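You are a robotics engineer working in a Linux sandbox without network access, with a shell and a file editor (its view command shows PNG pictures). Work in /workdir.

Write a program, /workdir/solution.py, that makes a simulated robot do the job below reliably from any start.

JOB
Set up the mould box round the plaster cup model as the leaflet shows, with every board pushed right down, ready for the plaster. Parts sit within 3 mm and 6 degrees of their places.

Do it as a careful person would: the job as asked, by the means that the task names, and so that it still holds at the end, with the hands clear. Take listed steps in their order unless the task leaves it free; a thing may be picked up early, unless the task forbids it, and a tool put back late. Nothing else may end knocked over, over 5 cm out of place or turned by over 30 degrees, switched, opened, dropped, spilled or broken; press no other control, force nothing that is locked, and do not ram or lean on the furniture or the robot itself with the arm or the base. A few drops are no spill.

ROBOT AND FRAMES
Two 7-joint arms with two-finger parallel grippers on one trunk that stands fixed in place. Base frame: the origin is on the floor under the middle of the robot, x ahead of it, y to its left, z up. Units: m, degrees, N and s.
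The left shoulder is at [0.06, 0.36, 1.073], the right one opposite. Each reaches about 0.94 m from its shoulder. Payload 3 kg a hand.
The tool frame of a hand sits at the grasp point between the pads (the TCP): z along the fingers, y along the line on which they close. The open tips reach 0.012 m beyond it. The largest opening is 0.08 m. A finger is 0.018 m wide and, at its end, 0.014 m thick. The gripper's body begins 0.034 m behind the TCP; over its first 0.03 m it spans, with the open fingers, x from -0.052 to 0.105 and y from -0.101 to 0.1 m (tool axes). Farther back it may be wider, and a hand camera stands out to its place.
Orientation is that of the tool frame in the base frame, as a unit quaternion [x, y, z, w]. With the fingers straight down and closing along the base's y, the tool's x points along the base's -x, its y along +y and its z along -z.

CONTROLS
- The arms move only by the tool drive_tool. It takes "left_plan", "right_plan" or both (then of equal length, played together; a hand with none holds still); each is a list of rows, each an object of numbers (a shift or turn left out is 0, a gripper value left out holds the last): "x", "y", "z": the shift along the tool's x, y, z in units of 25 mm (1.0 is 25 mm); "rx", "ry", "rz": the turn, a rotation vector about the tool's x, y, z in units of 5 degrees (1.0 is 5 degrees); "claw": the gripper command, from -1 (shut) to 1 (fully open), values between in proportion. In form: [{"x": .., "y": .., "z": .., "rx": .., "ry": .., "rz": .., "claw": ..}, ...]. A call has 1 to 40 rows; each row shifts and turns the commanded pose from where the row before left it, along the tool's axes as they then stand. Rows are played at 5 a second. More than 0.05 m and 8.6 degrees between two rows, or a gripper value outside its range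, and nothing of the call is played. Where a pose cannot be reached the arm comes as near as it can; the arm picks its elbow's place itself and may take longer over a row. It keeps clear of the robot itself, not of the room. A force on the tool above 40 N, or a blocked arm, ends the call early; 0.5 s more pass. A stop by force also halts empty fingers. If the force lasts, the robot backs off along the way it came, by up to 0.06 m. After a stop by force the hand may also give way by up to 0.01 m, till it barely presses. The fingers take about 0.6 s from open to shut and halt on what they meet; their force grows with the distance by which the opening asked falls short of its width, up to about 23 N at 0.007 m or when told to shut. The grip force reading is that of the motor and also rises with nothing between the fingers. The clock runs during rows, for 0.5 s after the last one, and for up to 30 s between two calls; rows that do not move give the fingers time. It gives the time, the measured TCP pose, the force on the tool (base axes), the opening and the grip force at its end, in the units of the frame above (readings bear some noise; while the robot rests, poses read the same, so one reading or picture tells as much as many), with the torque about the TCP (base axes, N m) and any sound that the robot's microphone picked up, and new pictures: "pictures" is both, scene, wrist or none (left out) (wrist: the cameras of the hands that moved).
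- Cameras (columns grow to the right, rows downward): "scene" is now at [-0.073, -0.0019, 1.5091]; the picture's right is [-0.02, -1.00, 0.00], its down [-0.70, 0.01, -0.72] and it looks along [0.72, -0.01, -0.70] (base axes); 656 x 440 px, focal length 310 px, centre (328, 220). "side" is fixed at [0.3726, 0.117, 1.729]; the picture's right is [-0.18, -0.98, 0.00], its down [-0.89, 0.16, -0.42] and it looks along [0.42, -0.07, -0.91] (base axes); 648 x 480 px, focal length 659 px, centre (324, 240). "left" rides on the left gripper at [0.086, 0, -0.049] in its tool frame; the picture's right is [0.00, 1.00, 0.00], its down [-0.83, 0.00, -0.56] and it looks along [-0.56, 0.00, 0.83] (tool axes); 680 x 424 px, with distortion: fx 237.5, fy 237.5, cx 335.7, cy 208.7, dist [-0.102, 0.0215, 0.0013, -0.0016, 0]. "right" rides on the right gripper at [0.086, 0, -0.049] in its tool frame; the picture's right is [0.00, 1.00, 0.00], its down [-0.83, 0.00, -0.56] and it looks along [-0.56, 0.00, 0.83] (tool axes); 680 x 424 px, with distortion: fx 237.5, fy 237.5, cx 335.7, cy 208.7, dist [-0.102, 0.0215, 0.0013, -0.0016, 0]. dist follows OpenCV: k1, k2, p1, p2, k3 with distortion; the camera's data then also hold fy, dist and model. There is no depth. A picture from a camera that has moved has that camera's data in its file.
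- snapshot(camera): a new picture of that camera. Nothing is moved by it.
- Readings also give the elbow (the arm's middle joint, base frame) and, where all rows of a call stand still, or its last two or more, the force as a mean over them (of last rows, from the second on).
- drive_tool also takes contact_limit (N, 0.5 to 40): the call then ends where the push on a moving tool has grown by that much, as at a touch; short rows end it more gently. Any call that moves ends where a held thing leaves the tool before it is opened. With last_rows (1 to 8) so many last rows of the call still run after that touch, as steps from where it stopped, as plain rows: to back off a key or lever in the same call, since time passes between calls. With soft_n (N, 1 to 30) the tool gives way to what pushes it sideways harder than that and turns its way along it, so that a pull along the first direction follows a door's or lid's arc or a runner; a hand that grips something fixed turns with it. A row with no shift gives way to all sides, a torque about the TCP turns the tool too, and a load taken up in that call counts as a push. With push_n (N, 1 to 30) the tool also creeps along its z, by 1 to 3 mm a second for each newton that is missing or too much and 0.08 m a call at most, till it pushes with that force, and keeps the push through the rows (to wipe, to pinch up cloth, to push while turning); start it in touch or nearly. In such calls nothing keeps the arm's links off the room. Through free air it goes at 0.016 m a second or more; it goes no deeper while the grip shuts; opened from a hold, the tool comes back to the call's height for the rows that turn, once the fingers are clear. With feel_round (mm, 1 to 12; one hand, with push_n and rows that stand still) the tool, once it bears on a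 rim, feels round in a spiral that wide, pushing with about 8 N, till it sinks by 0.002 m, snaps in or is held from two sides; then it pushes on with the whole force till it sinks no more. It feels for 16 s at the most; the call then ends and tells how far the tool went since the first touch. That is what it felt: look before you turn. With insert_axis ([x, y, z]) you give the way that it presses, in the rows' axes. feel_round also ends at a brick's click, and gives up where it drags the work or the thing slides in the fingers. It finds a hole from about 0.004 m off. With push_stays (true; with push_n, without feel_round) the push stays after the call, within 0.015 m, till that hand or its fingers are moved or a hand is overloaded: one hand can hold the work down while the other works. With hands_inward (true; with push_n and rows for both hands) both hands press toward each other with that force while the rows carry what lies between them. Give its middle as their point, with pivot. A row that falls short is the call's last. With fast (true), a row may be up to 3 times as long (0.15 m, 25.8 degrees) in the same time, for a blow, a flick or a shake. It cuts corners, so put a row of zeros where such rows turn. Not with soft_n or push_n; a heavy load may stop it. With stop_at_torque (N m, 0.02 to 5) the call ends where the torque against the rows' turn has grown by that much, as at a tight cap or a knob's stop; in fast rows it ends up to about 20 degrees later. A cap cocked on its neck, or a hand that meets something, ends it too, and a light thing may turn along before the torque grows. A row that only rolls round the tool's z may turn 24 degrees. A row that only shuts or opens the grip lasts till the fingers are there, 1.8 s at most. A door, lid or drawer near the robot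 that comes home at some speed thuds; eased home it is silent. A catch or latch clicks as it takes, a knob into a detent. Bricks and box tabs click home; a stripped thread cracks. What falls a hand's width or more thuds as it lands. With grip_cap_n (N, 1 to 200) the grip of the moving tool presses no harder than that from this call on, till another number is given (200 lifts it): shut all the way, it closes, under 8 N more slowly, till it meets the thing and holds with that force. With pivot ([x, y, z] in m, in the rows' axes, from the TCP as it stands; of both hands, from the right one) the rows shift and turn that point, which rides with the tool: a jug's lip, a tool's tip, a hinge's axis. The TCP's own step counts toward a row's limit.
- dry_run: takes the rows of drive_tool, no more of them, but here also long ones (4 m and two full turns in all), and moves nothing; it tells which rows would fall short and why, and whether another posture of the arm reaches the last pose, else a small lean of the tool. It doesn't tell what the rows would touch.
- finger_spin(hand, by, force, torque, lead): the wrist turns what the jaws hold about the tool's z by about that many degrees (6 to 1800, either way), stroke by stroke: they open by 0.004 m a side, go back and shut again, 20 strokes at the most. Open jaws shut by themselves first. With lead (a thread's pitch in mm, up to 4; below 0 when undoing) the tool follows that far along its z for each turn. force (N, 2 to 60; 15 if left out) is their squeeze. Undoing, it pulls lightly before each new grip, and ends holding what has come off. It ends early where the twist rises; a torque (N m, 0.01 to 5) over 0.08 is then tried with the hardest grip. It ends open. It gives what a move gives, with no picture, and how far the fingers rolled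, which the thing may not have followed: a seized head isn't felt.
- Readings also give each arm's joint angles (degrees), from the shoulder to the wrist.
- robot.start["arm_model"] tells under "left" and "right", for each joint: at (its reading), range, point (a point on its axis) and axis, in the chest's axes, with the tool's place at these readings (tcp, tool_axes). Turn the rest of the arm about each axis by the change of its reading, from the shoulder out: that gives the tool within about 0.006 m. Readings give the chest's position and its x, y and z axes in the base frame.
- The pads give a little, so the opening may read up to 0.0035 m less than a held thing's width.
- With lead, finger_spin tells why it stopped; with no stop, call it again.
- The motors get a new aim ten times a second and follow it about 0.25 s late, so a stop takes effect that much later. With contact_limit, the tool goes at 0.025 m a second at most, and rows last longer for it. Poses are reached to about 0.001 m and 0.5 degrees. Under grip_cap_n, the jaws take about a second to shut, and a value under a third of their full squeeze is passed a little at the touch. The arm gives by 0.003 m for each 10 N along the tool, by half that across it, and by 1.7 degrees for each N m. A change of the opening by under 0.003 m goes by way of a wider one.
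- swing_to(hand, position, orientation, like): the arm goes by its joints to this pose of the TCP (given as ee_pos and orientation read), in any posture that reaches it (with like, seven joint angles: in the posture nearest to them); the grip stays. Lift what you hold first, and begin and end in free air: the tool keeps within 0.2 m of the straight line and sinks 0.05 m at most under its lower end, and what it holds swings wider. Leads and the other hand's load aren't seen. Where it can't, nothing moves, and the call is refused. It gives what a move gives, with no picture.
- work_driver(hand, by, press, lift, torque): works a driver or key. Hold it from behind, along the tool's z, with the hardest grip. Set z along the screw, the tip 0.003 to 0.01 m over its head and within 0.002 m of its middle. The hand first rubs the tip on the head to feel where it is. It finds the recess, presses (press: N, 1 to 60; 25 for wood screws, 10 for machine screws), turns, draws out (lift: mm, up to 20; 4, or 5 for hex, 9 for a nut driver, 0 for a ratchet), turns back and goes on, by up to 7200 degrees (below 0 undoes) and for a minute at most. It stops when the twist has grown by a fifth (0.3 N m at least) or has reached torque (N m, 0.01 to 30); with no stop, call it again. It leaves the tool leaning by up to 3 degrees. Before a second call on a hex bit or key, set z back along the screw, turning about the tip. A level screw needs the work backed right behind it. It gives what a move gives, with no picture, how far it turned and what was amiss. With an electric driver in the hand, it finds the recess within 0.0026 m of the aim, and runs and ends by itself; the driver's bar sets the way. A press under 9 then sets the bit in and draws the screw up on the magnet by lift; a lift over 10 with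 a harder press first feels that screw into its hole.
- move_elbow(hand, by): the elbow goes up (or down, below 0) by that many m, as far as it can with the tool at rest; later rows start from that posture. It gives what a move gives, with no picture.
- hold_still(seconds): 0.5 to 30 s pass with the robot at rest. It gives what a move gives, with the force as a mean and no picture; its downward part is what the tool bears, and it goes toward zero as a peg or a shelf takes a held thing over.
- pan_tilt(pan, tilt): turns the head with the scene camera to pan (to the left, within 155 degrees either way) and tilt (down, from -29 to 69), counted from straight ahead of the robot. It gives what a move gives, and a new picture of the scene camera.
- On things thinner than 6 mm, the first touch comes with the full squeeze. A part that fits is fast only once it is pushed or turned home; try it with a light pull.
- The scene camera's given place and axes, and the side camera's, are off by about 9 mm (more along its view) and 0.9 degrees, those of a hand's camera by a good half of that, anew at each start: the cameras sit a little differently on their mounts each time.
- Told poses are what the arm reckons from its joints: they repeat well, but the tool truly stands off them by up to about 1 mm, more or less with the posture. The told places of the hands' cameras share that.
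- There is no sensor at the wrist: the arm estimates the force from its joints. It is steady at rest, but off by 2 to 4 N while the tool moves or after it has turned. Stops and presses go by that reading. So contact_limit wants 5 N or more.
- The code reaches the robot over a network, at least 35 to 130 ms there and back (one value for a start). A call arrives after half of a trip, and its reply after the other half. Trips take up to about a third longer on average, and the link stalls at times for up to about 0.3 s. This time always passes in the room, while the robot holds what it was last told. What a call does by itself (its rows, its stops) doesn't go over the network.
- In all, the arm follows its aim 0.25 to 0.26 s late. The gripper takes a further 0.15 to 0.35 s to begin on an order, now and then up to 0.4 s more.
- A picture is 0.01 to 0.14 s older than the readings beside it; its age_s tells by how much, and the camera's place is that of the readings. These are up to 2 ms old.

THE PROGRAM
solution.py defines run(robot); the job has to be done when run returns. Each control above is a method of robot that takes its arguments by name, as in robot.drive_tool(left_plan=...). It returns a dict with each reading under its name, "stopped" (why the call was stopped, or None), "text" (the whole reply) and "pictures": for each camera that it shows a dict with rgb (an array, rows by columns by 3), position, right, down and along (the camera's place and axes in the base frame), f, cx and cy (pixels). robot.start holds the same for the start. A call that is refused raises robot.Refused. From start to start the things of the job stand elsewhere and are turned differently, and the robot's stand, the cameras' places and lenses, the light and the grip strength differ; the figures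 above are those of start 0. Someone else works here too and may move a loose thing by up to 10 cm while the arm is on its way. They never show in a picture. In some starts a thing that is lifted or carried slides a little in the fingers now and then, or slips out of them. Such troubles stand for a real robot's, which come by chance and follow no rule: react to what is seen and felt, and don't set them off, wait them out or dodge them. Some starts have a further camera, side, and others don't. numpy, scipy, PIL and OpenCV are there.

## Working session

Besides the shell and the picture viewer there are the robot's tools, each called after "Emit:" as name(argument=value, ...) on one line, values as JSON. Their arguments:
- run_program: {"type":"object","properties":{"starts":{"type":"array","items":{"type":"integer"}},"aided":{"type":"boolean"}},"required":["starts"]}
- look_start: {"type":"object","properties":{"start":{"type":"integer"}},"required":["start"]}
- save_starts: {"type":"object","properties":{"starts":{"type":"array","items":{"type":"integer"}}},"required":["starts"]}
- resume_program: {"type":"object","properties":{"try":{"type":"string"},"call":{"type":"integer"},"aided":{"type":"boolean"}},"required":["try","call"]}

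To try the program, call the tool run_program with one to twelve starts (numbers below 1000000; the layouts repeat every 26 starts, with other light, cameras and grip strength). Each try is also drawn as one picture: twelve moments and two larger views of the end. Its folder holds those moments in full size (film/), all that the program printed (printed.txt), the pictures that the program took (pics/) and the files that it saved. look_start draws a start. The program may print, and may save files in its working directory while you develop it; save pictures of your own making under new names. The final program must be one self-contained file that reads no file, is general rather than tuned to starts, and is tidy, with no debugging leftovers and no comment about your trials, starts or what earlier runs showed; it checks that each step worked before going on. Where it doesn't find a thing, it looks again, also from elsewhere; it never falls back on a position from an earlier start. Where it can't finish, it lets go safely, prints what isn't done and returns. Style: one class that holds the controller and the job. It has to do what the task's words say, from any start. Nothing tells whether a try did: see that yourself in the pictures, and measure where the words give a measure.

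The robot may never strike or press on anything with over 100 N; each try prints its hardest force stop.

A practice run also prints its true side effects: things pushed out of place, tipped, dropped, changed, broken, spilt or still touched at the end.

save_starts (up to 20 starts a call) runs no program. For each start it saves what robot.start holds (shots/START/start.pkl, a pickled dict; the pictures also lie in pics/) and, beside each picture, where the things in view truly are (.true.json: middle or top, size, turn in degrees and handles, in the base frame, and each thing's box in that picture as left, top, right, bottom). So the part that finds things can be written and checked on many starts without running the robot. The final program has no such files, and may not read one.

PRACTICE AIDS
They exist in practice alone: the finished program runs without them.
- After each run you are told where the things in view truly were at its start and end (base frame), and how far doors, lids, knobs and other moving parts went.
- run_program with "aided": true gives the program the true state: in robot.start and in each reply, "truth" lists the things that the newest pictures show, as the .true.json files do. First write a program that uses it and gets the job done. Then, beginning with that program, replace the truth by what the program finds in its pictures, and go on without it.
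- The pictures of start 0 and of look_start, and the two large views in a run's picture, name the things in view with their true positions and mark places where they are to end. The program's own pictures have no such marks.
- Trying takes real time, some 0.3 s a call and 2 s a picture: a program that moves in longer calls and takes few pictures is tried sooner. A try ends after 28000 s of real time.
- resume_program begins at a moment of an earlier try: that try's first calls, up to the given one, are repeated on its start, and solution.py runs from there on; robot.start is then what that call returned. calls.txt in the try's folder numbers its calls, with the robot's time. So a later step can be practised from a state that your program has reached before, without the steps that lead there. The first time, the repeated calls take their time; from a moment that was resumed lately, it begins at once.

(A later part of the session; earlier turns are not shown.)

```bash
cd /workdir && cat src/d_find.py
```

```text
    # ------------------------------------------------------------------ the parts

    def things(self, but=None):
        """All that is known to stand on the table or the plate, as (kind, frame)."""
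        return [('spindle', self.plate @ pose((0.0, 0.0, PLATE_THICK)))] * (but != 'spindle') \
            + [(step.kind, self.plate @ step.seat) for step in self.steps if step.done and step is not but] \
            + [(part.kind, part.frame) for part in self.loose if part is not but]

    def solids(self, but=None):
        return [(frame, part_boxes(kind)) for kind, frame in self.things(but)]

    def screens(self, but=None):
        """The solids that may hide a part: the other things, the plate and the rack."""
        return self.solids(but) + [(self.plate, part_boxes('plate'))] + [(frame, part_boxes('slot')) for frame in self.rack]

    def spot_round(self, view, kind, floor=TABLE):
        """Frames on this floor at which the picture shows a patch of a round part's colour and outline."""
        material, rings = {'cup': 'brass', 'ring': 'black'}.get(kind, kind), CUP_PIN if kind == 'cup' else ROUND[kind]
        skin, eye = round_skin(rings, 24), self.eye(view)
        match, found = self.colour(view, material) * self.clear_pixels(view), []
        for level in (0.45, 0.65, 0.85, 0.25):
            for patch in cv2.findContours((match > level).astype(np.uint8), cv2.RETR_LIST, cv2.CHAIN_APPROX_NONE)[0]:
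                moments = cv2.moments(patch)
                if moments['m00'] < 6:
                    continue
                ray = self.rays(view, [(moments['m10'] / moments['m00'], moments['m01'] / moments['m00'])])[0]
                if ray[2] > -0.35:
                    continue
                middle = eye + ray * (floor + (rings[0][1] + rings[-1][1]) / 2 - eye[2]) / ray[2]
                frame = pose((middle[0], middle[1], floor))
                wanted = cv2.convexHull(self.project(view, apply(frame, skin)).astype(np.float32))
                hull = cv2.convexHull(patch.astype(np.float32))
                common = cv2.intersectConvexConvex(wanted, hull)[0]
                overlap = common / (cv2.contourArea(wanted) + cv2.contourArea(hull) - common)
                if overlap * moments['m00'] / cv2.contourArea(hull) > (0.33 if kind == 'cup' else 0.55) \
                        and all(gap(frame, other) > 0.006 for other in found) and self.plausible(view, kind, frame):
                    found.append(frame)
        return found

    def plausible(self, view, kind, frame):
        """Whether a patch isn't a drawing on the leaflet, and a brass pin has the cup's white top round it."""
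        if self.behind_leaflet(frame[:3, 3]):
            return False
        if kind != 'cup':
            return True
        top = apply(frame, round_skin([(0.012, CUP_PIN[0][1])], 24))
        return self.sample(view, top[None], self.colour(view, 'cup'))[0].mean() > 0.65

    def fit_part(self, views, kind, guess, but=None):
        """Fit a part that stands upright near the guess; a board is also tried farther along its length."""
        screens = self.solids(but) + [(self.plate, part_boxes('plate'))]
        if kind in ROUND:
            return self.fit(views, lambda n: shifted(guess, (*n, 0.0)), [shape_of(kind, screens)], (0.01, 0.01), (5, 3, 2))
        screens.append((guess, [((-RACK_HALF, -0.09, -RACK_FLOOR), (RACK_HALF, 0.09, RACK_HEIGHT - RACK_FLOOR))]))

        def fit_from(start):
            return self.fit(views, lambda n: shifted(start, (*n[:2], 0.0)) @ pose(yaw=n[2]), [shape_of(kind, screens)],
                            (0.01, 0.01, 3.0), (7, 4, 2.5, 2))

        best = fit_from(guess)
        first = best.frame
        slides = (0.004, 0.009) if but else (0.012, 0.025, 0.04) if 0.3 < best.share < 0.68 else ()
        for slide, side in product(slides, (-1, 1)):
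            fit = fit_from(first @ pose((side * slide, 0.0, 0.0)))
            if fit.ends * fit.share > 1.05 * best.ends * best.share:
                best = fit
        return best

    def filled(self, view, kind, frame, but=None):
        """The share of a part's top that shows its colour, if it stands at this frame; None if that can't be seen."""
        if kind in BOARD:
            height, cuts = BOARD[kind]
            points = np.array([(x, 0.0, height) for x in np.linspace(-0.075, 0.075, 31)
                               if all(abs(x - at) > GROOVE_WIDTH for at, depth in cuts if depth > 0)])
        else:
            radius, height = (CUP_PIN if kind == 'cup' else ROUND[kind])[-1]
            points = round_skin([({'key': 0.005, 'cup': 0.0015}.get(kind, 0.7 * radius), height - 0.001)], 16)
        points = apply(frame, points)
        points = points[~hidden(self.eye(view), points, self.solids(but), 0.002)]
        if len(points) < 8:
            return None
        match, shown = self.sample(view, points[None], self.colour(view, shape_of(kind, []).material), self.clear_pixels(view))
        return match[shown > 0.99].mean() if (shown > 0.99).sum() >= 8 else None

    def spot_boards(self, views, kind, middle, span, floor=TABLE + RACK_FLOOR):
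        """Frames of upright boards, found by the narrow top edge that the views agree on; the best first."""
        cell = 0.002
        level = self.grid(middle, span + BOARD_HALF, cell, floor + BOARD[kind][0])
        total, weight = 0.0, 1e-3
        for view in views:
            clear = self.clear_pixels(view)
            match, shown = self.sample(view, level, self.colour(view, kind if kind == 'bar' else kind + ' top') * clear, clear)
            total, weight = total + match, weight + shown
        top = (total / weight * (weight > min(1.5, len(views) - 0.5))).astype(np.float32) ** 2
        scores = []
        for yaw in range(0, 180, 3):
            along, across, _ = np.abs(apply(pose(yaw=-yaw), self.grid((0, 0), 0.1, cell, 0.0))).transpose(2, 0, 1)
            inside = (along < BOARD_HALF) & (across < 0.004)
            around = (along < BOARD_HALF + 0.015) & (across < 0.02) & ((across > 0.008) | (along > BOARD_HALF + 0.003))
            scores.append(cv2.filter2D(top, -1, (inside / inside.sum() - 0.8 * around / around.sum()).astype(np.float32)))
        score, yaws, found = np.max(scores, 0), 3 * np.argmax(scores, 0), []
        while score.max() > 0.2 and len(found) < 4:
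            at = np.unravel_index(score.argmax(), score.shape)
            found.append(pose((*level[at][:2], floor), yaws[at]))
            along, across, _ = np.abs(apply(inverse(found[-1]), level)).transpose(2, 0, 1)
            score[(along < 2 * BOARD_HALF) & (across < 0.025)] = 0.0
        return found

    def find_leaflet(self, views):
        """The leaflet's frame, from the marks on it that two views share: x points behind it, y along its foot."""
        sift, points = cv2.SIFT_create(), []
        marks = [sift.detectAndCompute(cv2.cvtColor(view.rgb, cv2.COLOR_RGB2GRAY), self.clear_pixels(view).astype(np.uint8))
                 for view in views]
        for (first, (spots, looks)), (second, (others, like)) in combinations(zip(views, marks), 2):
            base = self.eye(second) - self.eye(first)
            if np.linalg.norm(base) < 0.05 or min(len(spots), len(others)) < 2:
                continue
            pairs = [a for a, b in cv2.BFMatcher().knnMatch(looks, like, k=2) if a.distance < 0.8 * b.distance]
            if not pairs:
                continue
            one = self.rays(first, [spots[pair.queryIdx].pt for pair in pairs])
            two = self.rays(second, [others[pair.trainIdx].pt for pair in pairs])
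            normal = np.cross(one, two)
            size = np.maximum(np.linalg.norm(normal, axis=1), 1e-6)
            depth = (np.cross(base, two) * normal).sum(1) / size ** 2
            good = (np.abs(normal @ base) / size < 0.002) & (size > 0.12) & (depth > 0.05)
            points += list((self.eye(first) + depth[:, None] * one)[good])
        points = np.reshape(points, (-1, 3)) - (*self.plate[:2, 3], TABLE)
        points = points[(points[:, 2] > 0.04) & (points[:, 2] < LEAFLET_HEIGHT) & (np.hypot(*points[:, :2].T) < 0.45)]
        best = (12, None)
        for yaw, lean in product(range(0, 360, 2), np.tan(np.radians(np.arange(10, 41, 3)))):
            foot = points @ (heading(yaw) - (0, 0, lean))
            counts = np.convolve(np.histogram(foot, np.arange(0.08, 0.4, 0.004))[0], (1, 1), 'valid')
            if counts.max() > best[0]:
                best = (counts.max(), pose((*self.plate[:2, 3], TABLE), yaw) @ pose((0.084 + 0.004 * counts.argmax(), 0, 0), 0.0,
                                                                                  np.degrees(np.arctan(lean))))
        return best[1]

    def find_round(self, views, kind):
        """The round parts of a kind that several views agree on, the surest first."""
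        spots = [(number, frame) for number, view in enumerate(views) for frame in self.spot_round(view, kind)]
        found = []
        while spots:
            groups = [[spot for spot in spots if gap(spot[1], frame) < 0.005] for _, frame in spots]
            group = max(groups, key=len)
            eyes = np.array([self.eye(views[number]) for number, _ in group])
            spots = [spot for spot in spots if gap(spot[1], group[0][1]) > 0.012]
            if np.ptp(eyes, axis=0).max() > 0.06:
                fit = self.fit_part([views[number] for number, _ in group], kind, group[0][1])
                if fit.share > 0.6 and self.off_plate(fit.frame):
                    found.append(fit.frame)
        return found

    def find_racked(self, views, kind, count):
        """Add so many boards of a kind to the loose parts, as far as they stand upright beside the plate."""
        boards = [part for part in self.loose if part.kind in BOARD]
        guesses = self.spot_boards(views, kind, self.plate[:3, 3], 0.4)
        if kind == 'pale':
            guesses[count:count] = [part.frame @ pose((0.0, side * RACK_PITCH, 0.0)) for part, side in product(boards, (-1, 1))]
        wanted = len(boards) + count

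        def vacant(frame):
            return self.off_plate(frame) and all(gap(frame, part.frame) > 0.1 or abs((inverse(part.frame) @ frame)[1, 3]) > 0.02
                                                 for part in boards)

        for guess in guesses:
            if len(boards) < wanted and vacant(guess):
                fit = self.fit_part(views, kind, guess)
                self.note('racked', kind, fit.frame[:2, 3], fit.share)
                if self.backdrop is not None and 0.25 < fit.share < 0.75:
                    top = pose((0.0, 0.0, BOARD[kind][0]))
                    leaning = [self.fit_stray(views, kind, fit.frame @ top @ nudge((0, 0, 0, lean, 0, 0)) @ inverse(top)) for lean in (0.0, -0.14, 0.14)]
                    self.note('free fit', max(other.share for other in leaning), np.degrees(np.arcsin(max(leaning, key=lambda other: other.share).frame[2, :2])))
                    fit = max([fit] + [other for other in leaning if other.share > max(0.66, fit.share + 0.08)], key=lambda other: other.share)
                if fit.share > 0.45 and vacant(fit.frame):
                    boards.append(self.settled(kind, fit.frame))
                    self.loose.append(boards[-1])

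    def silhouette_score(self, views, kind):
        """A function that tells, for many poses of a part, how much of its colour they explain that nothing else does."""
        floor, maps = self.table_map.reshape(-1, 3), []
        alike = [(frame, part_boxes(kind)) for other, frame in self.things() if other == kind]
        for view in views:
            eye = self.eye(view)
            match, shown = self.sample(view, self.table_map, self.colour(view, kind), self.clear_pixels(view))
            gain = (match - 0.45) * shown
            gain[(gain > 0) & (self.backdrop | hidden(eye, floor, alike, 0.003).reshape(gain.shape))] = 0.0
            hit = np.minimum(first_hit(eye, floor, self.screens(), 0.0), 1.0)
            maps.append((np.float32(eye - floor[0]), cv2.GaussianBlur(gain, (0, 0), 0.7), (1.0 - hit.reshape(gain.shape)) * (eye[2] - TABLE)))

        def score(places, turns, points, normals):
            points, normals = np.float32(turns @ points.T + (places - floor[0])[..., None]), np.float32(turns @ normals.T)
            total = 0.3 * np.minimum(points[:, 2].min(1), 0.0)
            for eye, gain, screen in maps:
                back = eye[:, None] - points
                column, row = ((eye[axis] - back[:, axis] * eye[2] / back[:, 2]) / MAP_CELL for axis in (0, 1))
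                facing = np.maximum((back * normals).sum(1), 0.0) / np.linalg.norm(back, axis=1)
                shown = points[:, 2] > cv2.remap(screen, column, row, cv2.INTER_NEAREST) - 0.003
                total += (facing * shown * cv2.remap(gain, column, row, cv2.INTER_LINEAR)).sum(1) / len(maps)
            return total

        return score

    def spot_stray(self, views, kind):
        """Likely frames of a part that may lie any way up, the best first: many guesses climb to where its colour is."""
        score, random = self.silhouette_score(views, kind), self.random
        places = self.table_map[self.off_ground(self.table_map) < 0.08]
        places = random.choice(places, 30000) + random.uniform(0.005, 0.11, (30000, 1)) * (0, 0, 1)
        turns = Rotation.random(len(places), random).as_matrix()
        places = np.tile(places[np.argsort(-score(places, turns, *hull_samples('key', 12, random)[:2]))[:2000]], (5, 1))
        turns = turns[:len(places)]
        for count, samples, spread in ((600, 100, 0.02), (200, 150, 0.012), (80, 300, 0.006), (40, 800, 0.003)):
            points, normals, middle = hull_samples(kind, samples, random)
            scores = score(places, turns, points, normals)
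            order, crowd = [], Counter()
            for guess in np.argsort(-scores):
                cell = tuple(places[guess, :2] // 0.03)
                crowd[cell] += 1
                order += [guess] * (crowd[cell] <= count // 8)
            order = order[:count]
            places, turns, scores = places[order], turns[order], scores[order]
            for _ in range(80):
                shift, turn = spread * random.random((len(order), 1)) * random.normal(size=(2, len(order), 3))
                moved, turned = places + shift, Rotation.from_rotvec(1.5 * turn / points.max()).as_matrix() @ turns
                new = score(moved, turned, points, normals)
                better = new > scores
                places[better], turns[better], scores[better] = moved[better], turned[better], new[better]
        frames = []
        for best in np.argsort(-scores):
            frame = rigid(places[best], turns[best])
            if scores[best] > 0.0 and all(KDTree(apply(other, points)).query(apply(frame, points))[0].max() > 0.015 for other in frames):
                frames.append(frame)
                self.note('spot', frame[:3, 3], scores[best] * 1e4)
        return [frame @ flip @ pose(-middle) for frame in frames[:6] for flip in (pose(), pose(pitch=180.0))]

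    def fit_stray(self, views, kind, guess):
        """Fit a part that may lie any way up near the guess."""
        shape = shape_of('cup body' if kind == 'cup' else kind, self.screens())
        middle = pose(part_skin(kind).mean(0))
        return self.fit(views, lambda n: guess @ middle @ nudge(n) @ inverse(middle), [shape], (0.01,) * 3 + (0.15,) * 3, (8, 5, 3, 2))

    def settled(self, kind, frame):
        """A loose part at a freely fitted frame: one that stands upright, or a stray."""
        lean, pitch = np.degrees(np.arcsin(np.abs(frame[2, 1::-1])))
        upright = frame[2, 2] > 0.0 and lean < 3.5 and pitch < (1.5 if kind in BOARD else 3.5)
        return Record(kind=kind, frame=pose(frame[:3, 3], yaw_of(frame)) if upright else frame, stray=not upright)

    def find_stray(self, views, kind):
        """Look for one more part of a kind, lying anywhere and any way up. Returns whether one was found."""
        def merit(fit):
            return fit.share * fit.count * (kind not in DISCS or fit.frame[2, 2] > -0.1)

        best = max((self.fit_stray(views, kind, guess) for guess in self.spot_stray(views, kind)), key=merit, default=None)
        if best is None:
            return False
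        for _ in range(8):
            if 0.4 < best.share < 0.75:
                shaken = best.frame @ nudge(self.random.normal(size=6) * np.repeat((0.004, 0.05), 3))
                best = max(best, self.fit_stray(views, kind, shaken), key=merit)
        self.note('stray fits', kind, [(round(float(best.share), 2), best.count)])
        if best.share < 0.66 or best.count < len(views) * (60 if kind in BOARD else 16):
            return False
        frame = best.frame
        for step in self.steps:
            seat, points = self.plate @ step.seat, part_skin(kind)[::9]
            if step.kind == kind and not step.done and step.source is not None \
                    and KDTree(apply(seat, part_skin(kind))).query(apply(frame, points))[0].max() < 0.004:
                step.done = True
                return True
        self.loose.append(self.settled(kind, frame))
        return True

    def off_plate(self, frame):
        return np.abs(apply(inverse(self.plate), frame[:3, 3])[:2]).max() > PLATE_HALF

    def table_votes(self, views):
        """For each cell of the table's map, how many views show it bare, and how many covered by something unknown."""
        bodies = [apply(frame, part_skin(kind)) for kind, frame in self.things() + [('plate', self.plate)]]
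        bare, covered = 0.0, 0.0
        for view in views:
            clear = cv2.erode(self.clear_pixels(view, bodies), np.ones((7, 7)), borderValue=0)
            table, shown = self.sample(view, self.table_map, self.colour(view, 'table'), clear)
            bare, covered = bare + (shown > 0.99) * table, covered + (shown > 0.99) * (1.0 - table)
        return bare, covered

    def behind_leaflet(self, points):
        return np.zeros(points.shape[:-1], bool) if self.leaflet is None else apply(inverse(self.leaflet), points)[..., 0] > 0.0

    def off_ground(self, points):
        """How far these points lie outside the stretch of table on which the parts first stood."""
        return (points[..., :2] @ self.ground[:, :2].T + self.ground[:, 2]).max(-1)

    def note_surroundings(self, views):
        """Note the rack, the stretch of table that the parts stand on, and what is to be seen beyond it."""
        self.rack = [part.frame for part in self.loose if part.kind in BOARD]
        feet = [apply(frame, part_skin(kind))[:, :2] for kind, frame in self.things() + [('plate', self.plate)]]
        self.ground = ConvexHull(np.vstack(feet)).equations
        beyond = (self.table_votes(views)[1] > 0.7) & (self.off_ground(self.table_map) > 0.02)
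        self.backdrop = (cv2.dilate(np.uint8(beyond), np.ones((5, 5))) > 0) | self.behind_leaflet(self.table_map)

    def take_stock(self, views):
        """Note every loose part, and all else that is in the way, from these views."""
        self.loose = []
        wanted = self.missing()
        for kind in filter(wanted.get, ROUND):
            self.loose += [Record(kind=kind, frame=frame, stray=False) for frame in self.find_round(views, kind)[:wanted[kind]]]
        for kind in filter(wanted.get, ('dark', 'bar', 'pale')):
            self.find_racked(views, kind, wanted[kind])
        slots = [apply(part.frame, part_skin('slot')) for part in self.loose if part.kind in BOARD and not part.stray
                 and abs(part.frame[2, 3] - TABLE - RACK_FLOOR) < 0.003]
        while self.backdrop is not None and any([self.find_stray(views, kind) for kind in self.missing()]):
            pass
        bare, covered = self.table_votes(views)
        taken = cv2.morphologyEx(np.uint8((covered > 0.7) & (bare < 0.5 + 0.15 * covered)), cv2.MORPH_OPEN, np.ones((2, 2)))
        points = self.table_map[taken > 0] + (0.0, 0.0, RACK_HEIGHT)
        self.clutter = np.vstack([points[~self.behind_leaflet(points)]] + slots)

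    def missing(self):
        """How many parts of each kind are neither in place nor known to lie somewhere."""
        return Counter(step.kind for step in self.steps if not step.done) - Counter(part.kind for part in self.loose)

    def locate(self, views, part):
        """Where a part that was last seen close by stands now, or None."""
        def guesses():
            yield part.frame
            if part.kind in ROUND:
                yield from self.spot_round(views[-1], part.kind, part.frame[2, 3])
            else:
                for frame in self.spot_boards(views, part.kind, part.frame[:3, 3], 0.02, part.frame[2, 3]):
                    yield frame @ pose(yaw=180.0 * (abs(wrap(yaw_of(frame) - yaw_of(part.frame))) > 90))

        for guess in guesses():
            if gap(guess, part.frame) < 0.012:
                fit = self.fit_part(views, part.kind, guess, part)
                if fit.share > 0.6 and fit.count > 20 and (self.filled(views[-1], part.kind, fit.frame, part) or 0.0) > 0.5:
                    return fit.frame
        return None

    def fit_held(self, view, start, slides=()):
        """Fit the part that the hand holds, from this frame in the tool's and, for a board, from these slides of it.

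        Returns its frame in the tool's, and the share of its edges that fit.
        """
        kind, base = self.load.kind, view.tool @ start
        screens = self.solids() + [(self.plate, part_boxes('plate'))]
        if kind in ROUND:
            fit = self.fit([view], lambda n: base @ pose((*n, 0.0)), [shape_of('cup body' if kind == 'cup' else kind, screens)],
                           (0.004, 0.0007), (8, 4, 2))
        else:
            pivot = pose(self.load.grip[:3, 3])

            def fit_from(sink, pitch):
                begin = base @ pivot @ pose((0.0, 0.0, -sink), 0.0, pitch)
                return self.fit([view], lambda n: begin @ nudge(n) @ inverse(pivot), [shape_of(kind, screens)],
                                (0.002, 0.0005, 0.002, 0.005, 0.03, 0.005), (10, 6, 3, 2))

            fit = fit_from(0.0, 0.0)
            for slide in slides:
                other = fit_from(*slide)
                if other.ends * other.share > 1.1 * fit.ends * fit.share:
                    fit = other
        return inverse(view.tool) @ fit.frame, fit.share

    def in_place(self, view, step):
        """Whether the picture shows a step's part in its seat."""
        seat = self.plate @ step.seat
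        screens = self.solids(step) + [(self.plate, part_boxes('plate'))]
        fit = self.fit([view], lambda n: shifted(seat, (*n, 0.0)), [shape_of(step.kind, screens)], (0.003, 0.003), (5, 3, 2))
        filled = self.filled(view, step.kind, fit.frame, step)
        self.note('in place', step.kind, fit.numbers, fit.share, fit.count, filled)
        return fit.share > 0.5 and gap(fit.frame, seat) < 0.0025 and (filled or 0.0) > 0.4
```

```bash
cd /workdir && cat src/e_plan.py
```

```text
    # ------------------------------------------------------------------ planning

    def obstacles(self, but=None, slide=0.0):
        """Points on everything that a hand must keep off, with the plate slid by so much."""
        here, self.plate = self.plate, shifted(self.plate, slide)
        clouds = [self.clutter] + [apply(frame, part_skin(kind)) for kind, frame in self.things(but) + [('plate', self.plate)]]
        self.plate = here
        if self.leaflet is not None:
            clouds.append(apply(self.leaflet, box_skin((-0.004, -0.5, 0.0), (-0.003, 0.5, LEAFLET_HEIGHT + 0.04), 0.012)))
        return np.vstack(clouds)

    @staticmethod
    def clearance(frame, boxes, cloud, enough=0.02):
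        """How far these boxes, carried by the frame, stay from the points; counted up to enough."""
        points = apply(inverse(frame), cloud)
        low, high = np.min(boxes, (0, 1)) - enough, np.max(boxes, (0, 1)) + enough
        return min(enough, distance(points[((points > low) & (points < high)).all(1)], boxes))

    def strain(self, hand, frame):
        """How awkward a pose is for the arm; infinite if it is out of reach."""
        slack, turn = self.slack(hand, frame), abs(self.wrist_turn(hand, frame) - TURN_MIDDLE[hand])
        if slack < 0.005 or turn > TURN_RANGE or gap(frame, self.home[OTHER[hand]]) < HANDS_APART - 0.05:
            return np.inf
        return 2.0 * ramp(slack, 0.025, 0.005) ** 2 + 0.3 * (turn / TURN_RANGE) ** 2

    def was_refused(self, hand, frame):
        return any(hand == who and np.allclose(frame, where, atol=0.02) for who, where in self.refused)

    def best_pose(self, hand, frames, opening, cloud):
        """(cost, pose) for the pose among these that is easiest on the arm and clearest for the hand."""
        best = (np.inf, None)
        for strain, frame in sorted(((self.strain(hand, frame), frame) for frame in frames), key=lambda pair: pair[0]):
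            if strain >= best[0]:
                break
            if self.was_refused(hand, frame):
                continue
            tips = apply(frame, corners(*finger_boxes(opening)[0]))[:, 2].min()
            fingers = self.clearance(frame, finger_boxes(opening), cloud[cloud[:, 2] > tips - 0.001])
            body = min(self.clearance(frame, body_boxes(), cloud), lowest(frame, body_boxes()) - TABLE)
            if fingers > 0.001 and body > 0.003:
                cost = strain + 3.0 * ramp(fingers, 0.006, 0.001) + 3.0 * ramp(body, 0.015, 0.003)
                best = min(best, (cost, frame), key=lambda pair: pair[0])
        return best

    def plan(self, kind, source, target, but, turning=True):
        """The best way to take a thing from one frame to another in one grip, or None."""
        if kind in BOARD:
            grips = [(0.04 * abs(tilt) + 15.0 * abs(along) + 10.0 * max(along, 0.0), grip_pose(kind, tilt, along))
                     for tilt, along in product((0, 10, -10, 18, -20, -30, -40), GRIP_ALONG[kind])]
        else:
            grips = [((0.08 if kind == 'key' else 0.04) * abs(tilt), grip_pose(kind, tilt)) for tilt in (0, 10, -10, 18, -20, -28, -36, -45, -55)]
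        yaws = (0.0, 180.0) if kind in BOARD else np.arange(0.0, 360.0, 15.0)
        cloud = self.obstacles(but)
        clouds = [cloud, cloud if turning else self.obstacles(but, target[:3, 3] - source[:3, 3])]
        near = [cloud[np.linalg.norm(cloud[:, :2] - end[:2, 3], axis=1) < 0.3] for cloud, end in zip(clouds, (source, target))]
        best = Record(cost=np.inf)
        for (cost, grip), hand in product(sorted(grips, key=lambda pair: pair[0]), HANDS):
            cost += 0.2 * (hand != self.active)
            room = self.clearance(grip, body_boxes(), part_skin(kind.split()[0]))
            cost += 2.0 * ramp(room, 0.012, 0.002) * (kind in BOARD)
            if cost >= best.cost or room < 0.001:
                continue
            poses = [[end @ pose(yaw=yaw) @ grip for yaw in yaws] for end in (source, target)]
            if min(self.strain(hand, frame) for frame in poses[1]) == np.inf:
                continue
            pick_cost, pick = self.best_pose(hand, poses[0], self.wide(kind), near[0])
            if cost + pick_cost >= best.cost:
                continue
            if not turning:
                poses[1] = [shifted(pick, target[:3, 3] - source[:3, 3])]
            place_cost, place = self.best_pose(hand, poses[1], self.wide(kind), near[1])
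            if cost + pick_cost + place_cost < best.cost:
                best = Record(cost=cost + pick_cost + place_cost, hand=hand, grip=grip, pick=pick, place=place)
        return best if best.cost < np.inf else None

    @staticmethod
    def wide(kind):
        """The opening with which the fingers go round a thing."""
        return HOLD[kind][0] + (0.0095 if kind in BOARD else 0.012)

    def free_slides(self):
        """The straight slides on the table that the plate can make without touching anything."""
        cell = 0.003
        level = self.grid(self.plate[:3, 3], 0.39, cell, 0.0)
        cloud = np.vstack([self.clutter] + [apply(part.frame, part_skin(part.kind)) for part in self.loose])
        taken = np.zeros(level.shape[:2], np.uint8)
        column, row = ((cloud[:, :2] - level[0, 0, :2]) / cell).round().astype(int).T
        inside = (np.minimum(row, column) >= 0) & (np.maximum(row, column) < len(taken))
        taken[row[inside], column[inside]] = 1
        square = np.abs(apply(pose(yaw=-yaw_of(self.plate)), self.grid((0, 0), 0.132, cell, 0.0))).max(-1) < PLATE_HALF
        blocked = cv2.dilate(taken, square.astype(np.uint8))
        room = (distance_transform_edt(1 - blocked) - distance_transform_edt(blocked)) * cell
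        slides = self.grid((0, 0), 0.24, 0.006, 0.0).reshape(-1, 3)
        ways = np.linspace(0, 1, 40)[:, None, None] * slides
        rooms = map_coordinates(room, (ways[..., 1] / cell + len(room) // 2, ways[..., 0] / cell + len(room) // 2), order=1)
        return slides[(rooms >= np.minimum(0.009, rooms[0] - 0.0005 + 0.1 * np.linalg.norm(ways, axis=-1))).all(0)]

    def slide_nearer(self, step):
        """The slide that brings the places for this step and its like within easy reach, or None if none is worth it."""
        def alike(kind):
            return kind == step.kind or (kind in BOARD and step.kind in BOARD)

        store = np.mean([part.frame[:3, 3] for part in self.loose if alike(part.kind)], axis=0)
        shoulder = min(self.shoulder.values(), key=lambda place: np.linalg.norm(place - store))
        seats = np.array([(self.plate @ other.seat)[:3, 3] for other in self.steps if alike(other.kind) and not other.done])
        slides = np.vstack([np.zeros(3), self.free_slides()])
        far = np.linalg.norm((seats[:, None] + slides - shoulder)[..., :2], axis=-1).max(0)
        cost = np.maximum(far, EASY_REACH) + 0.15 * np.linalg.norm(slides, axis=1)
        return slides[cost.argmin()] if cost[0] - cost.min() > 0.012 else None

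    def choose(self, step):
        """The plan and the loose part that suit this step best; (None, None) if there is no way."""
        plans = [(self.plan(step.kind, part.frame, self.plate @ step.seat, part), part)
                 for part in self.loose if part.kind == step.kind and not part.stray]
        return min((pair for pair in plans if pair[0]), key=lambda pair: pair[0].cost, default=(None, None))

    def slide_clear(self, step, cost):
        """A short slide of the plate after which this step is much easier than at this cost, or None."""
        here, best = self.plate, (cost - 1.0, None)
        slides = [slide for slide in self.free_slides() if np.allclose(wrap(slide, 0.024), 0.0) and slide.any()]
        for slide in sorted(slides, key=np.linalg.norm)[:60]:
            if 15.0 * np.linalg.norm(slide) + 1.0 >= best[0]:
                break
            self.plate = shifted(here, slide)
            plan, _ = self.choose(step)
            if plan is not None and plan.cost + 15.0 * np.linalg.norm(slide) < best[0]:
                best = (plan.cost + 15.0 * np.linalg.norm(slide), slide)
        self.plate = here
        return best[1]

    def free_spots(self, part):
        """Frames on bare table, among the places where parts have stood, with the most room round this part."""
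        tree = KDTree(self.obstacles(part)[:, :2])
        frames = np.array([pose(place, yaw) for place in self.table_map[::5, ::5].reshape(-1, 3)
                           if np.linalg.norm(place - self.middle) < 0.36 for yaw in range(0, 360, 30)])
        feet = frames[:, None, :2, 3] + frames[:, None, :2, 0] * np.linspace(-1, 1, 7)[:, None] * part_skin(part.kind)[:, 0].max()
        room = np.minimum(tree.query(feet)[0].min(1), 0.07) - 0.1 * np.abs(frames[:, 0, 3] - self.plate[0, 3])
        room[self.off_ground(feet).max(1) > 0.015] = -np.inf
        return frames[room > max(room.max() - 0.015, 0.0)]

    def plan_rescue(self, part):
        """The best way to take up a fallen part and stand it on the table, or None."""
        kind, choices = part.kind, []
        for cost, grip, held, width, way in fallen_grips(kind):
            pick = part.frame @ grip
            for more, stance in stances(kind) if pick[2, 2] < -0.55 else ():
                if (stance @ held)[2, 2] < -0.7 and lowest(stance @ held, body_boxes()) > 0.012:
                    choices += [Record(cost=cost + more + 3.0 * (1.0 + pick[2, 2]) + self.strain(hand, pick), hand=hand, pick=pick, held=held,
                                       opening=min(OPEN, width + 0.013), way=way, stance=stance) for hand in HANDS]
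                    break
        cloud, own, spots = self.obstacles(part), apply(part.frame, part_skin(kind)), self.free_spots(part)
        cloud = np.vstack([cloud] + [apply(frame, part_skin('slot')) for frame in self.rack])
        near = cloud[np.linalg.norm(cloud - own.mean(0), axis=1) < 0.4]
        for plan in sorted(choices, key=lambda plan: plan.cost):
            fingers = finger_boxes(plan.opening)
            path = [plan.pick @ pose(-back * plan.way) for back in (0.0, 0.012, 0.025, 0.04)]
            path += [raised(path[-1], up) for up in (0.02, 0.045, 0.08)]
            if plan.cost == np.inf or self.was_refused(plan.hand, plan.pick) \
                    or lowest(plan.pick, fingers) < TABLE + 0.001 or lowest(plan.pick, body_boxes()) < TABLE + 0.005:
                continue
            if all(self.clearance(frame, fingers, near) > 0.002 and self.clearance(frame, body_boxes(), np.vstack([near, own])) > 0.004
                   for frame in path):
                _, place = self.best_pose(plan.hand, spots @ plan.stance @ plan.held, plan.opening, cloud)
                if place is not None:
                    plan.stand = place @ inverse(plan.held)
                    return plan
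        return None

    def plan_slide(self, slide):
        """How to draw the plate along: by its spindle, or by the cup once that is on."""
        cup = [step for step in self.steps if step.kind == 'cup' and step.done]
        kind, seat, but = ('cup top', cup[0].seat, cup[0]) if cup else ('spindle', pose((0.0, 0.0, PLATE_THICK)), 'spindle')
        handle = self.plate @ seat
        return kind, self.plan(kind, handle, shifted(handle, slide), but, turning=False)
```

```bash
cd /workdir && cat src/f_job.py
```

```text
    # ------------------------------------------------------------------ getting ready

    def note(self, *words):
        pass

    def take_over(self, hand):
        """Make room for this hand by parking the other."""
        if hand != self.active:
            self.park(OTHER[hand])
            self.active = hand

    def view_from(self, hand, frame):
        """A picture from this pose, or from the nearest that is clear of the trunk and the other hand."""
        frame = shifted(frame, (max(0.0, self.home[hand][0, 3] - frame[0, 3]), 0.0, 0.0))
        while gap(frame, self.home[OTHER[hand]]) < HANDS_APART:
            frame = shifted(frame, (0.0, 0.01 * np.sign(self.shoulder[hand][1]), 0.0))
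        self.go(hand, self.within_reach(hand, frame), rest=2)
        return self.look(hand)

    def rise(self, hand):
        self.take_over(hand)
        here = self.aim[hand]
        self.go(hand, self.within_reach(hand, raised(here, max(0.0, HIGH - here[2, 3])), 0.005))
        if self.opening(hand) < OPEN - 0.005:
            self.set_fingers(hand, OPEN)

    def find_plate(self):
        """Find the plate roughly with the head's camera, looking about if need be."""
        self.plate = self.spot_plate(self.make_view('scene', self.robot.start['pictures']['scene']))
        for pan in (0, 35, -35, 70, -70):
            if self.plate is not None:
                break
            for hand in HANDS:
                self.park(hand)
            self.plate = self.spot_plate(self.make_view('scene', self.call('pan_tilt', pan=pan, tilt=45)['pictures']['scene']))
        return self.plate is not None

    def set_up_camera(self, hand):
        """Calibrate a hand's camera on the plate."""
        side, rough = np.sign(self.shoulder[hand][1]), self.plate
        for attempt in range(4):
            self.rise(hand)
            self.plate, self.mount[hand] = rough, self.told_mount[hand]
            x, y, _ = rough[:3, 3]
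            views = [self.view_from(hand, hand_pose((x - 0.08 - 0.04 * attempt, y, HIGH - 0.02), -10 * side))]
            self.white[hand] = self.measure_white(views[0], (x, y))
            self.plate = self.search_plate(views[0], rough, 0.14, np.arange(-45, 45, 3), (0.0, -0.018, 0.018))
            x, y, _ = self.plate[:3, 3]
            ahead = self.azimuth(hand, (x, y)) + 20 * side
            for z, yaw, tilt in ((0.88, 60, 0), (0.88, -60, 0), (0.87, 0, 18), (0.89, 0, -14)):
                views.append(self.view_from(hand, hand_pose((x, y, z), ahead + yaw, tilt)))
            good = self.calibrate(views)
            self.note('calibrated', hand, good, self.plate[:3, 3], yaw_of(self.plate))
            if good:
                return True
        return False

    def get_ready(self):
        """Set up both hand cameras, take stock, and turn the plate's frame to face the leaflet."""
        if not self.find_plate():
            raise Stuck('the casting plate was not found')
        for hand in HANDS[::-1]:
            if not self.set_up_camera(hand):
                raise Stuck(f'the {hand} hand cannot see the plate clearly')
        self.middle = self.plate[:3, 3]
        self.table_map = self.grid(self.middle, MAP_HALF, MAP_CELL, TABLE)
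        self.note_surroundings(self.survey())
        ahead = np.degrees(np.arctan2(self.middle[1], self.middle[0])) if self.leaflet is None else yaw_of(self.leaflet)
        self.plate = self.plate @ pose(yaw=90.0 * round((ahead - yaw_of(self.plate)) / 90.0))

    def survey(self):
        """Look over the table from above, with either hand, until every part that is still wanted has been found.

        Returns the views.
        """
        views = []
        for hand, scale, yaw in ((self.active, 1.0, 0), (OTHER[self.active], 0.8, -30), (OTHER[self.active], 1.5, 40)):
            self.rise(hand)
            side = np.sign(self.shoulder[hand][1])
            for x, y in ((-0.10, 0.17), (-0.27, 0.08), (-0.27, -0.10), (-0.10, -0.19), (-0.02, 0.0)):
                spot = self.middle + (scale * x, scale * y * side, 0.0)
                views.append(self.view_from(hand, hand_pose((*spot[:2], HIGH - 0.01), side * yaw, -8)))
            self.check_boards(views[-5:])
            if self.leaflet is None:
                self.leaflet = self.find_leaflet(views[-5:])
            self.take_stock(views)
            self.note('survey', dict(self.missing()), self.plate[:2, 3], [(part.kind, part.frame[:3, 3], part.frame[2, :3]) for part in self.loose if part.stray])
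            if not self.missing():
                break
        return views

    def check_boards(self, views):
        """Follow the plate, and reopen the step of any board that no longer stands in its seat and isn't held by others."""
        standing = [step for step in self.steps if step.done and step.kind in BOARD]
        if not self.follow_plate(views[-1]):
            for step in standing:
                step.done = False
            self.follow_plate(views[-1])
            for step in standing:
                step.done = True
        for step in standing:
            if step.kind == standing[-1].kind and not any(self.in_place(view, step) for view in views[::-1]):
                step.done = False

    # ------------------------------------------------------------------ handling

    def travel(self, hand, goal, opening=None):
        """Go to a pose by the lowest way that keeps the hand and its load clear of everything."""
        self.take_over(hand)
        start, cloud = self.aim[hand], self.obstacles()
        bodies = [(np.eye(4), finger_boxes(max(self.opening(hand), opening or 0.0)) + body_boxes())]
        if self.load is not None:
            bodies.append((inverse(self.load.grip), part_boxes(self.load.kind)))
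        for height in np.arange(max(start[2, 3], goal[2, 3]), HIGH + 0.1, 0.015):
            up, over = (raised(end, height - end[2, 3]) for end in (start, goal))
            path = [self.within_reach(hand, frame, 0.004) for frame in [up] + self.between(hand, up, over, 0.035)]
            if all(self.clearance(frame @ offset, boxes, cloud) > 0.014 for frame in path for offset, boxes in bodies):
                break
        return self.go(hand, path[0], *path, path[-1], goal, opening=opening, rest=2, step=0.036)

    def grasp(self, hand, kind, goal):
        """Go straight down round a thing and shut the fingers. Returns whether they hold its width."""
        self.settle(hand, raised(goal, self.aim[hand][2, 3] - goal[2, 3]), tries=1)
        stopped = self.move(hand, goal, step=0.02, contact_limit=8.0)
        if not stopped:
            self.settle(hand, goal, tries=1)
            self.set_fingers(hand, 0.0)
        self.note('grasp', kind, bool(stopped), self.miss(hand, goal)[0], self.opening(hand))
        return not stopped and self.holds(hand, kind)

    def holds(self, hand, kind):
        return -0.0045 < self.opening(hand) - HOLD[kind][0] < 0.0015

    def let_go(self, hand, opening, way=(0.0, 0.0, 0.0)):
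        """Open the fingers, draw them back along this way in the tool's axes, and lift the hand."""
        self.set_fingers(hand, opening)
        self.load, self.aim[hand] = None, self.tool(hand)
        back = self.aim[hand] @ pose(-0.03 * np.array(way))
        self.go(hand, back, self.within_reach(hand, raised(back, HOVER), 0.003), step=0.02, rest=2)

    def slide_plate(self, slide):
        """Draw the plate over the table."""
        before = self.plate
        kind, plan = self.plan_slide(slide)
        self.note('slide', kind, slide, plan and (plan.hand, float(plan.cost)))
        if plan is None:
            return
        hand = plan.hand
        self.travel(hand, raised(plan.pick, HOVER + 0.02), self.wide(kind))
        if not self.follow_plate(self.look(hand)) or gap(self.plate, before) > 0.006:
            self.survey()
            return
        goal = shifted(plan.pick, self.plate[:3, 3] - before[:3, 3])
        if self.grasp(hand, kind, goal):
            self.move(hand, shifted(goal, slide), step=0.012, rest=2)
            self.note('slid', self.force(hand))
            self.plate = shifted(self.plate, (self.tool(hand)[:3, 3] - goal[:3, 3]) * (1, 1, 0))
        self.let_go(hand, self.wide(kind))
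        if not self.follow_plate(self.look(hand)):
            self.survey()

    def viewpoints(self, plan, part, turn):
        """Poses of the hand from which to look at a part before it is gripped, as they follow from its latest frame."""
        if part.kind in ROUND:
            for height in (OVER_ALL - TABLE, HOVER):
                yield raised(part.frame @ turn @ plan.grip, height)
            return
        over = turn @ shifted(plan.grip, (min(0.0, -0.009 - plan.grip[0, 3]), 0.0, HOVER))
        beside = [self.within_reach(plan.hand, part.frame @ shifted(over, (0.0, side, 0.03)), 0.01) for side in (-0.05, 0.05)]
        _, frame = self.best_pose(plan.hand, beside, self.wide(part.kind), self.obstacles())
        if frame is not None:
            yield frame
        yield part.frame @ over

    def pick(self, plan, part):
        """Take up a part. Returns whether it is in the hand."""
        hand, kind, views = plan.hand, part.kind, []
        turn = inverse(part.frame) @ plan.pick @ inverse(plan.grip)
        for goal in self.viewpoints(plan, part, turn):
            if not self.travel(hand, self.within_reach(hand, goal, 0.004), self.wide(kind)):
                self.refused.append((hand, plan.pick))
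                return False
            views = views * (kind in BOARD) + [self.look(hand)]
            found = self.locate(views, part)
            self.note('hover', kind, None if found is None else found[:3, 3] - part.frame[:3, 3])
            if found is None and (kind in ROUND or len(views) > 1):
                return False
            part.frame = part.frame if found is None else found
        frame = part.frame @ turn
        if found is None:
            return False
        if kind in BOARD:
            self.go(hand, self.within_reach(hand, raised(frame @ plan.grip, 0.04), 0.003), step=0.025)
        if not self.grasp(hand, kind, frame @ plan.grip):
            self.let_go(hand, self.wide(kind))
            return False
        held = between_pads(inverse(self.tool(hand)) @ frame)
        self.loose = [other for other in self.loose if other is not part]
        self.load = Record(kind=kind, hand=hand, grip=inverse(held), source=self.tool(hand) @ held)
        self.load.mark, self.load.share = self.fit_held(self.look(hand), held)
        self.note('taken', self.load.mark[:3, 3] - held[:3, 3], self.load.share)
        return not self.move(hand, raised(self.aim[hand], 0.03), step=0.012)

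    def unslipped(self, view, step):
        """Whether the load sits in the fingers as it did when it was taken; if not, its new grip is noted."""
        load = self.load
        if not self.holds(load.hand, load.kind):
            self.note('LOST', self.opening(load.hand))
            return False
        frame, share = self.fit_held(view, load.mark, product((0.004, 0.008, 0.013, 0.018), (0.0, -4.0, 4.0)))
        points = [(side * BOARD_HALF * (load.kind in BOARD), 0.0, 0.0) for side in (-1, 1)]
        slip = min(np.abs(apply(before @ frame, points) - points)[:, ::2].max() for before in (inverse(load.mark), load.grip))
        self.note('held', float(slip), float(share), self.opening(load.hand))
        leeway = 1.0 + 0.3 * step.slips
        if slip < leeway * 0.0027 and share * leeway ** 2 > 0.4 * load.share:
            return True
        step.slips += 1
        if load.kind in BOARD and share > 0.7:
            load.grip = inverse(between_pads(frame))
        return False

    def set_down(self, frame):
        """Stand the load at this frame, on the table or in its slot of the rack, and let go of it."""
        load, hand = self.load, self.load.hand
        over = self.within_reach(hand, raised(frame @ load.grip, 0.04), 0.003)
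        if self.opening(hand) > 0.004 and self.travel(hand, over):
            for aside in (0.0, 0.0015, -0.0015, 0.003, -0.003):
                goal = frame @ pose((0.0, aside, 0.0)) @ load.grip
                self.go(hand, raised(goal, 0.03), step=0.008, rest=2)
                self.settle(hand, raised(goal, 0.03))
                self.move(hand, raised(goal, -0.004), step=0.003, contact_limit=7.0)
                self.note('set down', self.miss(hand, goal)[0])
                if load.kind in ROUND or self.miss(hand, goal)[0][2] > -0.01 or not self.holds(hand, load.kind):
                    break
        self.let_go(hand, self.wide(load.kind))

    def rescue(self, part):
        """Take up a part that has fallen over and stand it on the table. Returns whether there was a way to try."""
        plan = self.plan_rescue(part)
        self.note('RESCUE', part.kind, plan and (plan.hand, float(plan.cost), plan.opening, plan.held[:3, 3], plan.pick[:3, 2], plan.stand[:3, 3], plan.stance[2, :3]))
        if plan is None:
            return False
        hand = plan.hand
        self.refused.append((hand, plan.pick))
        if not self.travel(hand, plan.pick @ pose(-0.04 * plan.way), plan.opening):
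            self.note('not reached', *self.miss(hand, plan.pick @ pose(-0.04 * plan.way)))
            return True
        self.move(hand, plan.pick, step=0.01, contact_limit=8.0)
        shift, turn = self.miss(hand, plan.pick)
        self.note('approached', shift, turn)
        if np.linalg.norm(shift) < 0.005:
            self.set_fingers(hand, 0.0)
            self.note('shut', self.opening(hand), self.force(hand))
            out = raised(self.aim[hand] @ pose(-0.012 * plan.way), 0.012)
            self.move(hand, out, self.within_reach(hand, raised(out, 0.07), 0.004), step=0.01, contact_limit=12.0)
            self.note('lifted', self.opening(hand), self.force(hand))
            if 0.005 < self.opening(hand) < plan.opening - 0.006:
                self.loose = [other for other in self.loose if other is not part]
                self.load = Record(kind=part.kind, hand=hand, grip=plan.held)
                self.stand_up(plan)
        self.let_go(hand, plan.opening, plan.way)
        return True

    def stand_up(self, plan):
        """Turn a rescued part upright in the air and lower it until it rests on the table."""
        hand, load = plan.hand, self.load
        arrived = self.travel(hand, raised(plan.stand @ load.grip, 0.05))
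        view = self.look(hand)
        start = view.tool @ inverse(load.grip)
        fit = self.fit_stray([view], load.kind, start)
        self.note('over the spot', arrived, self.opening(hand), fit.share, fit.count, fit.numbers)
        self.settle(hand, raised(plan.stand @ load.grip, 0.02), tries=2)
        self.move(hand, raised(plan.stand @ load.grip, -0.025), step=0.004, contact_limit=7.0)
        self.note('stood', *self.miss(hand, plan.stand @ load.grip))

    def place_pose(self, step):
        """How the load is to be turned in its seat for the easiest pose of the hand, or None if there is none."""
        load, seat = self.load, self.plate @ step.seat
        turns = [pose(yaw=yaw) for yaw in ((0.0, 180.0) if load.kind in BOARD else np.arange(0.0, 360.0, 15.0))]
        _, frame = self.best_pose(load.hand, [seat @ turn @ load.grip for turn in turns], self.wide(load.kind), self.obstacles())
        return None if frame is None else inverse(seat) @ frame @ inverse(load.grip)

    def sight(self, step):
        """Look at the load and at the plate under it. Returns whether both are as they should be."""
        load = self.load
        view, before = self.look(load.hand), self.plate
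        if not self.unslipped(view, step):
            return False
        seen = self.follow_plate(view, [(view.tool @ inverse(load.grip), part_boxes(load.kind))])
        self.note('plate', seen, self.plate[:3, 3] - before[:3, 3], float(yaw_of(self.plate) - yaw_of(before)))
        return seen

    def put(self, plan, step):
        """Carry the load to its seat and lower it in. Returns whether it is past every rim."""
        load, hand, gates = self.load, plan.hand, GATES[step.kind]
        step.misses = 0
        turn = inverse(self.plate @ step.seat) @ plan.place @ inverse(plan.grip)

        def goal(height):
            return raised(self.plate @ step.seat @ turn @ pose((*HOPS[step.misses], 0.0)) @ load.grip, height)

        for _ in range(3):
            before = self.plate
            over = goal(max(gates[0][0] + 0.014, OVER_ALL - 0.04 - (self.plate @ step.seat)[2, 3]))
            if not self.travel(hand, self.within_reach(hand, over, 0.004)) or not self.sight(step):
                return False
            if gap(self.plate, before) < 0.005:
                break
            turn = self.place_pose(step)
            if turn is None:
                return False
        foot = inverse(load.grip)[:3, 3]
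        self.go(hand, goal(gates[0][0]), step=0.02, rest=2)
        for start, end in gates:
            while True:
                if not self.sight(step):
                    return False
                self.move(hand, goal(start))
                self.settle(hand, goal(start), foot)
                before = self.miss(hand, goal(start), foot)
                stopped = self.move(hand, goal(end), step=0.003, rest=2, contact_limit=10.0)
                short = -self.miss(hand, goal(max(end, 0.0)))[0][2]
                self.note('PUSH', step.misses, bool(stopped), float(short), end, 'before', *before, 'after', self.miss(hand, goal(0.0), foot)[0][:2], self.force(hand))
                if not self.holds(hand, load.kind):
                    return False
                if short < (0.0016 if end > 0.0 else 0.0022):
                    break
                self.move(hand, goal(start), step=0.004, rest=2)
                step.misses += 1
                if step.misses == len(HOPS):
                    return False
        if end > 0.0:
            stopped = self.move(hand, goal(-0.003), step=0.004, contact_limit=12.0)
            self.note('down', bool(stopped), float(-self.miss(hand, goal(0.0))[0][2]), self.force(hand))
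        return True

    def press(self, step, along):
        """Push a board down with the shut fingertips near this place along it. Returns how high its top still stands."""
        top = raised(self.plate @ step.seat, BOARD[step.kind][0] - HOLD[step.kind][1])
        cloud, choices = self.obstacles(step), []
        for hand, tilt, off in product(HANDS, (0, 12, -12, -25, -40), (0.0, -0.012, 0.012, -0.03, 0.03, -0.045, 0.045)):
            if abs(along + off) < 0.06 and (abs(along + off) > 0.01 or not tilt):
                frames = [top @ pose((along + off, 0.0, 0.0), yaw) @ grip_pose(step.kind, tilt) for yaw in (0.0, 180.0)]
                choices += [(self.strain(hand, frame) + 30.0 * abs(off) + 0.02 * abs(tilt) + 0.7 * (hand != self.active), hand, frame)
                            for frame in frames]
        for cost, hand, frame in sorted(choices, key=lambda choice: choice[0]):
            if cost < np.inf and self.clearance(frame, body_boxes(), cloud) > 0.006:
                break
        else:
            return np.inf
        self.travel(hand, self.within_reach(hand, raised(frame, max(0.02, step.proud + 0.015)), 0.003), 0.0)
        self.go(hand, raised(frame, step.proud + 0.006), step=0.02)
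        self.move(hand, raised(frame, -0.014), step=0.003, contact_limit=30.0)
        step.proud = max(0.0, -self.miss(hand, frame)[0][2])
        self.note('pressed', step.kind, along, float(step.proud), self.force(hand))
        self.aim[hand] = self.tool(hand)
        self.move(hand, raised(self.aim[hand], 0.008), step=0.004, rest=0)
        self.go(hand, self.within_reach(hand, raised(self.aim[hand], 0.025), 0.003), step=0.02)
        return step.proud

    def press_home(self, step):
        """Press a board in the middle, and at its ends too if it stands proud. Returns whether it is right down."""
        for _ in range(3):
            if self.press(step, 0.0) < 0.0012:
                return True
            self.press(step, -0.045)
            self.press(step, 0.045)
        return self.press(step, 0.0) < 0.002

    def make_room(self, step):
        """The plan and the part for a step, after sliding the plate if that makes it easier."""
        group = 'board' if step.kind in BOARD else step.kind
        slide = None if group in self.cramped else self.slide_nearer(step)
        if slide is not None:
            self.slide_plate(slide)
        plan, part = self.choose(step)
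        if plan is None or plan.cost > 4.0:
            slide = self.slide_clear(step, plan.cost if plan else np.inf)
            if slide is not None:
                self.cramped.add(group)
                self.slide_plate(slide)
                plan, part = self.choose(step)
        return plan, part

    def seated(self, step):
        """Whether the hand that has just left a part sees it in its seat, from where it is or from higher up."""
        hand = self.active
        for lift in (0.0, 0.04, 0.04):
            if lift:
                self.go(hand, self.within_reach(hand, raised(self.aim[hand], lift), 0.004), rest=2)
            view = self.look(hand)
            if self.follow_plate(view) and self.in_place(view, step):
                return True
        return False

    def attempt(self, step):
        """One go at a step. Returns whether it has worked."""
        plan, part = self.make_room(step)
        self.note('STEP', step.kind, plan and (plan.hand, float(plan.cost), plan.grip[:3, 3], float(np.degrees(np.arcsin(plan.grip[0, 2])))))
        if plan is None:
            return False
        lifted = self.pick(plan, part)
        if self.load is None:
            return False
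        step.source = self.load.source
        if not (lifted and self.put(plan, step)):
            self.set_down(step.source)
            return False
        hand = plan.hand
        step.proud = max(0.0, (self.tool(hand) @ inverse(self.load.grip))[2, 3] - (self.plate @ step.seat)[2, 3])
        self.let_go(hand, self.wide(step.kind))
        step.done = True
        step.done = self.seated(step) and (step.kind in ROUND or self.press_home(step) and self.seated(step))
        self.note('verified', step.done)
        return step.done

    def run(self):
        try:
            self.get_ready()
            while step := next((step for step in self.steps if not step.done), None):
                strays = sorted((part for part in self.loose if part.stray), key=lambda part: -apply(part.frame, part_skin(part.kind))[:, 2].mean())
                if self.rescues < 12 and any(self.rescue(part) for part in strays):
                    self.rescues += 1
                    self.survey()
                    continue
                found = any(part.kind == step.kind and not part.stray for part in self.loose)
                step.tries += 1 if found else 3
                if step.tries > 9:
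                    raise Stuck(f'the {NAMES[step.kind]} could not be ' + ('put in place' if found else 'found'))
                if not (found and self.attempt(step)):
                    self.survey()
        except Stuck as trouble:
            print(f'Not finished: {trouble}. Not in place:', ', '.join(NAMES[step.kind] for step in self.steps if not step.done))
        for hand in HANDS:
            self.park(hand)
```

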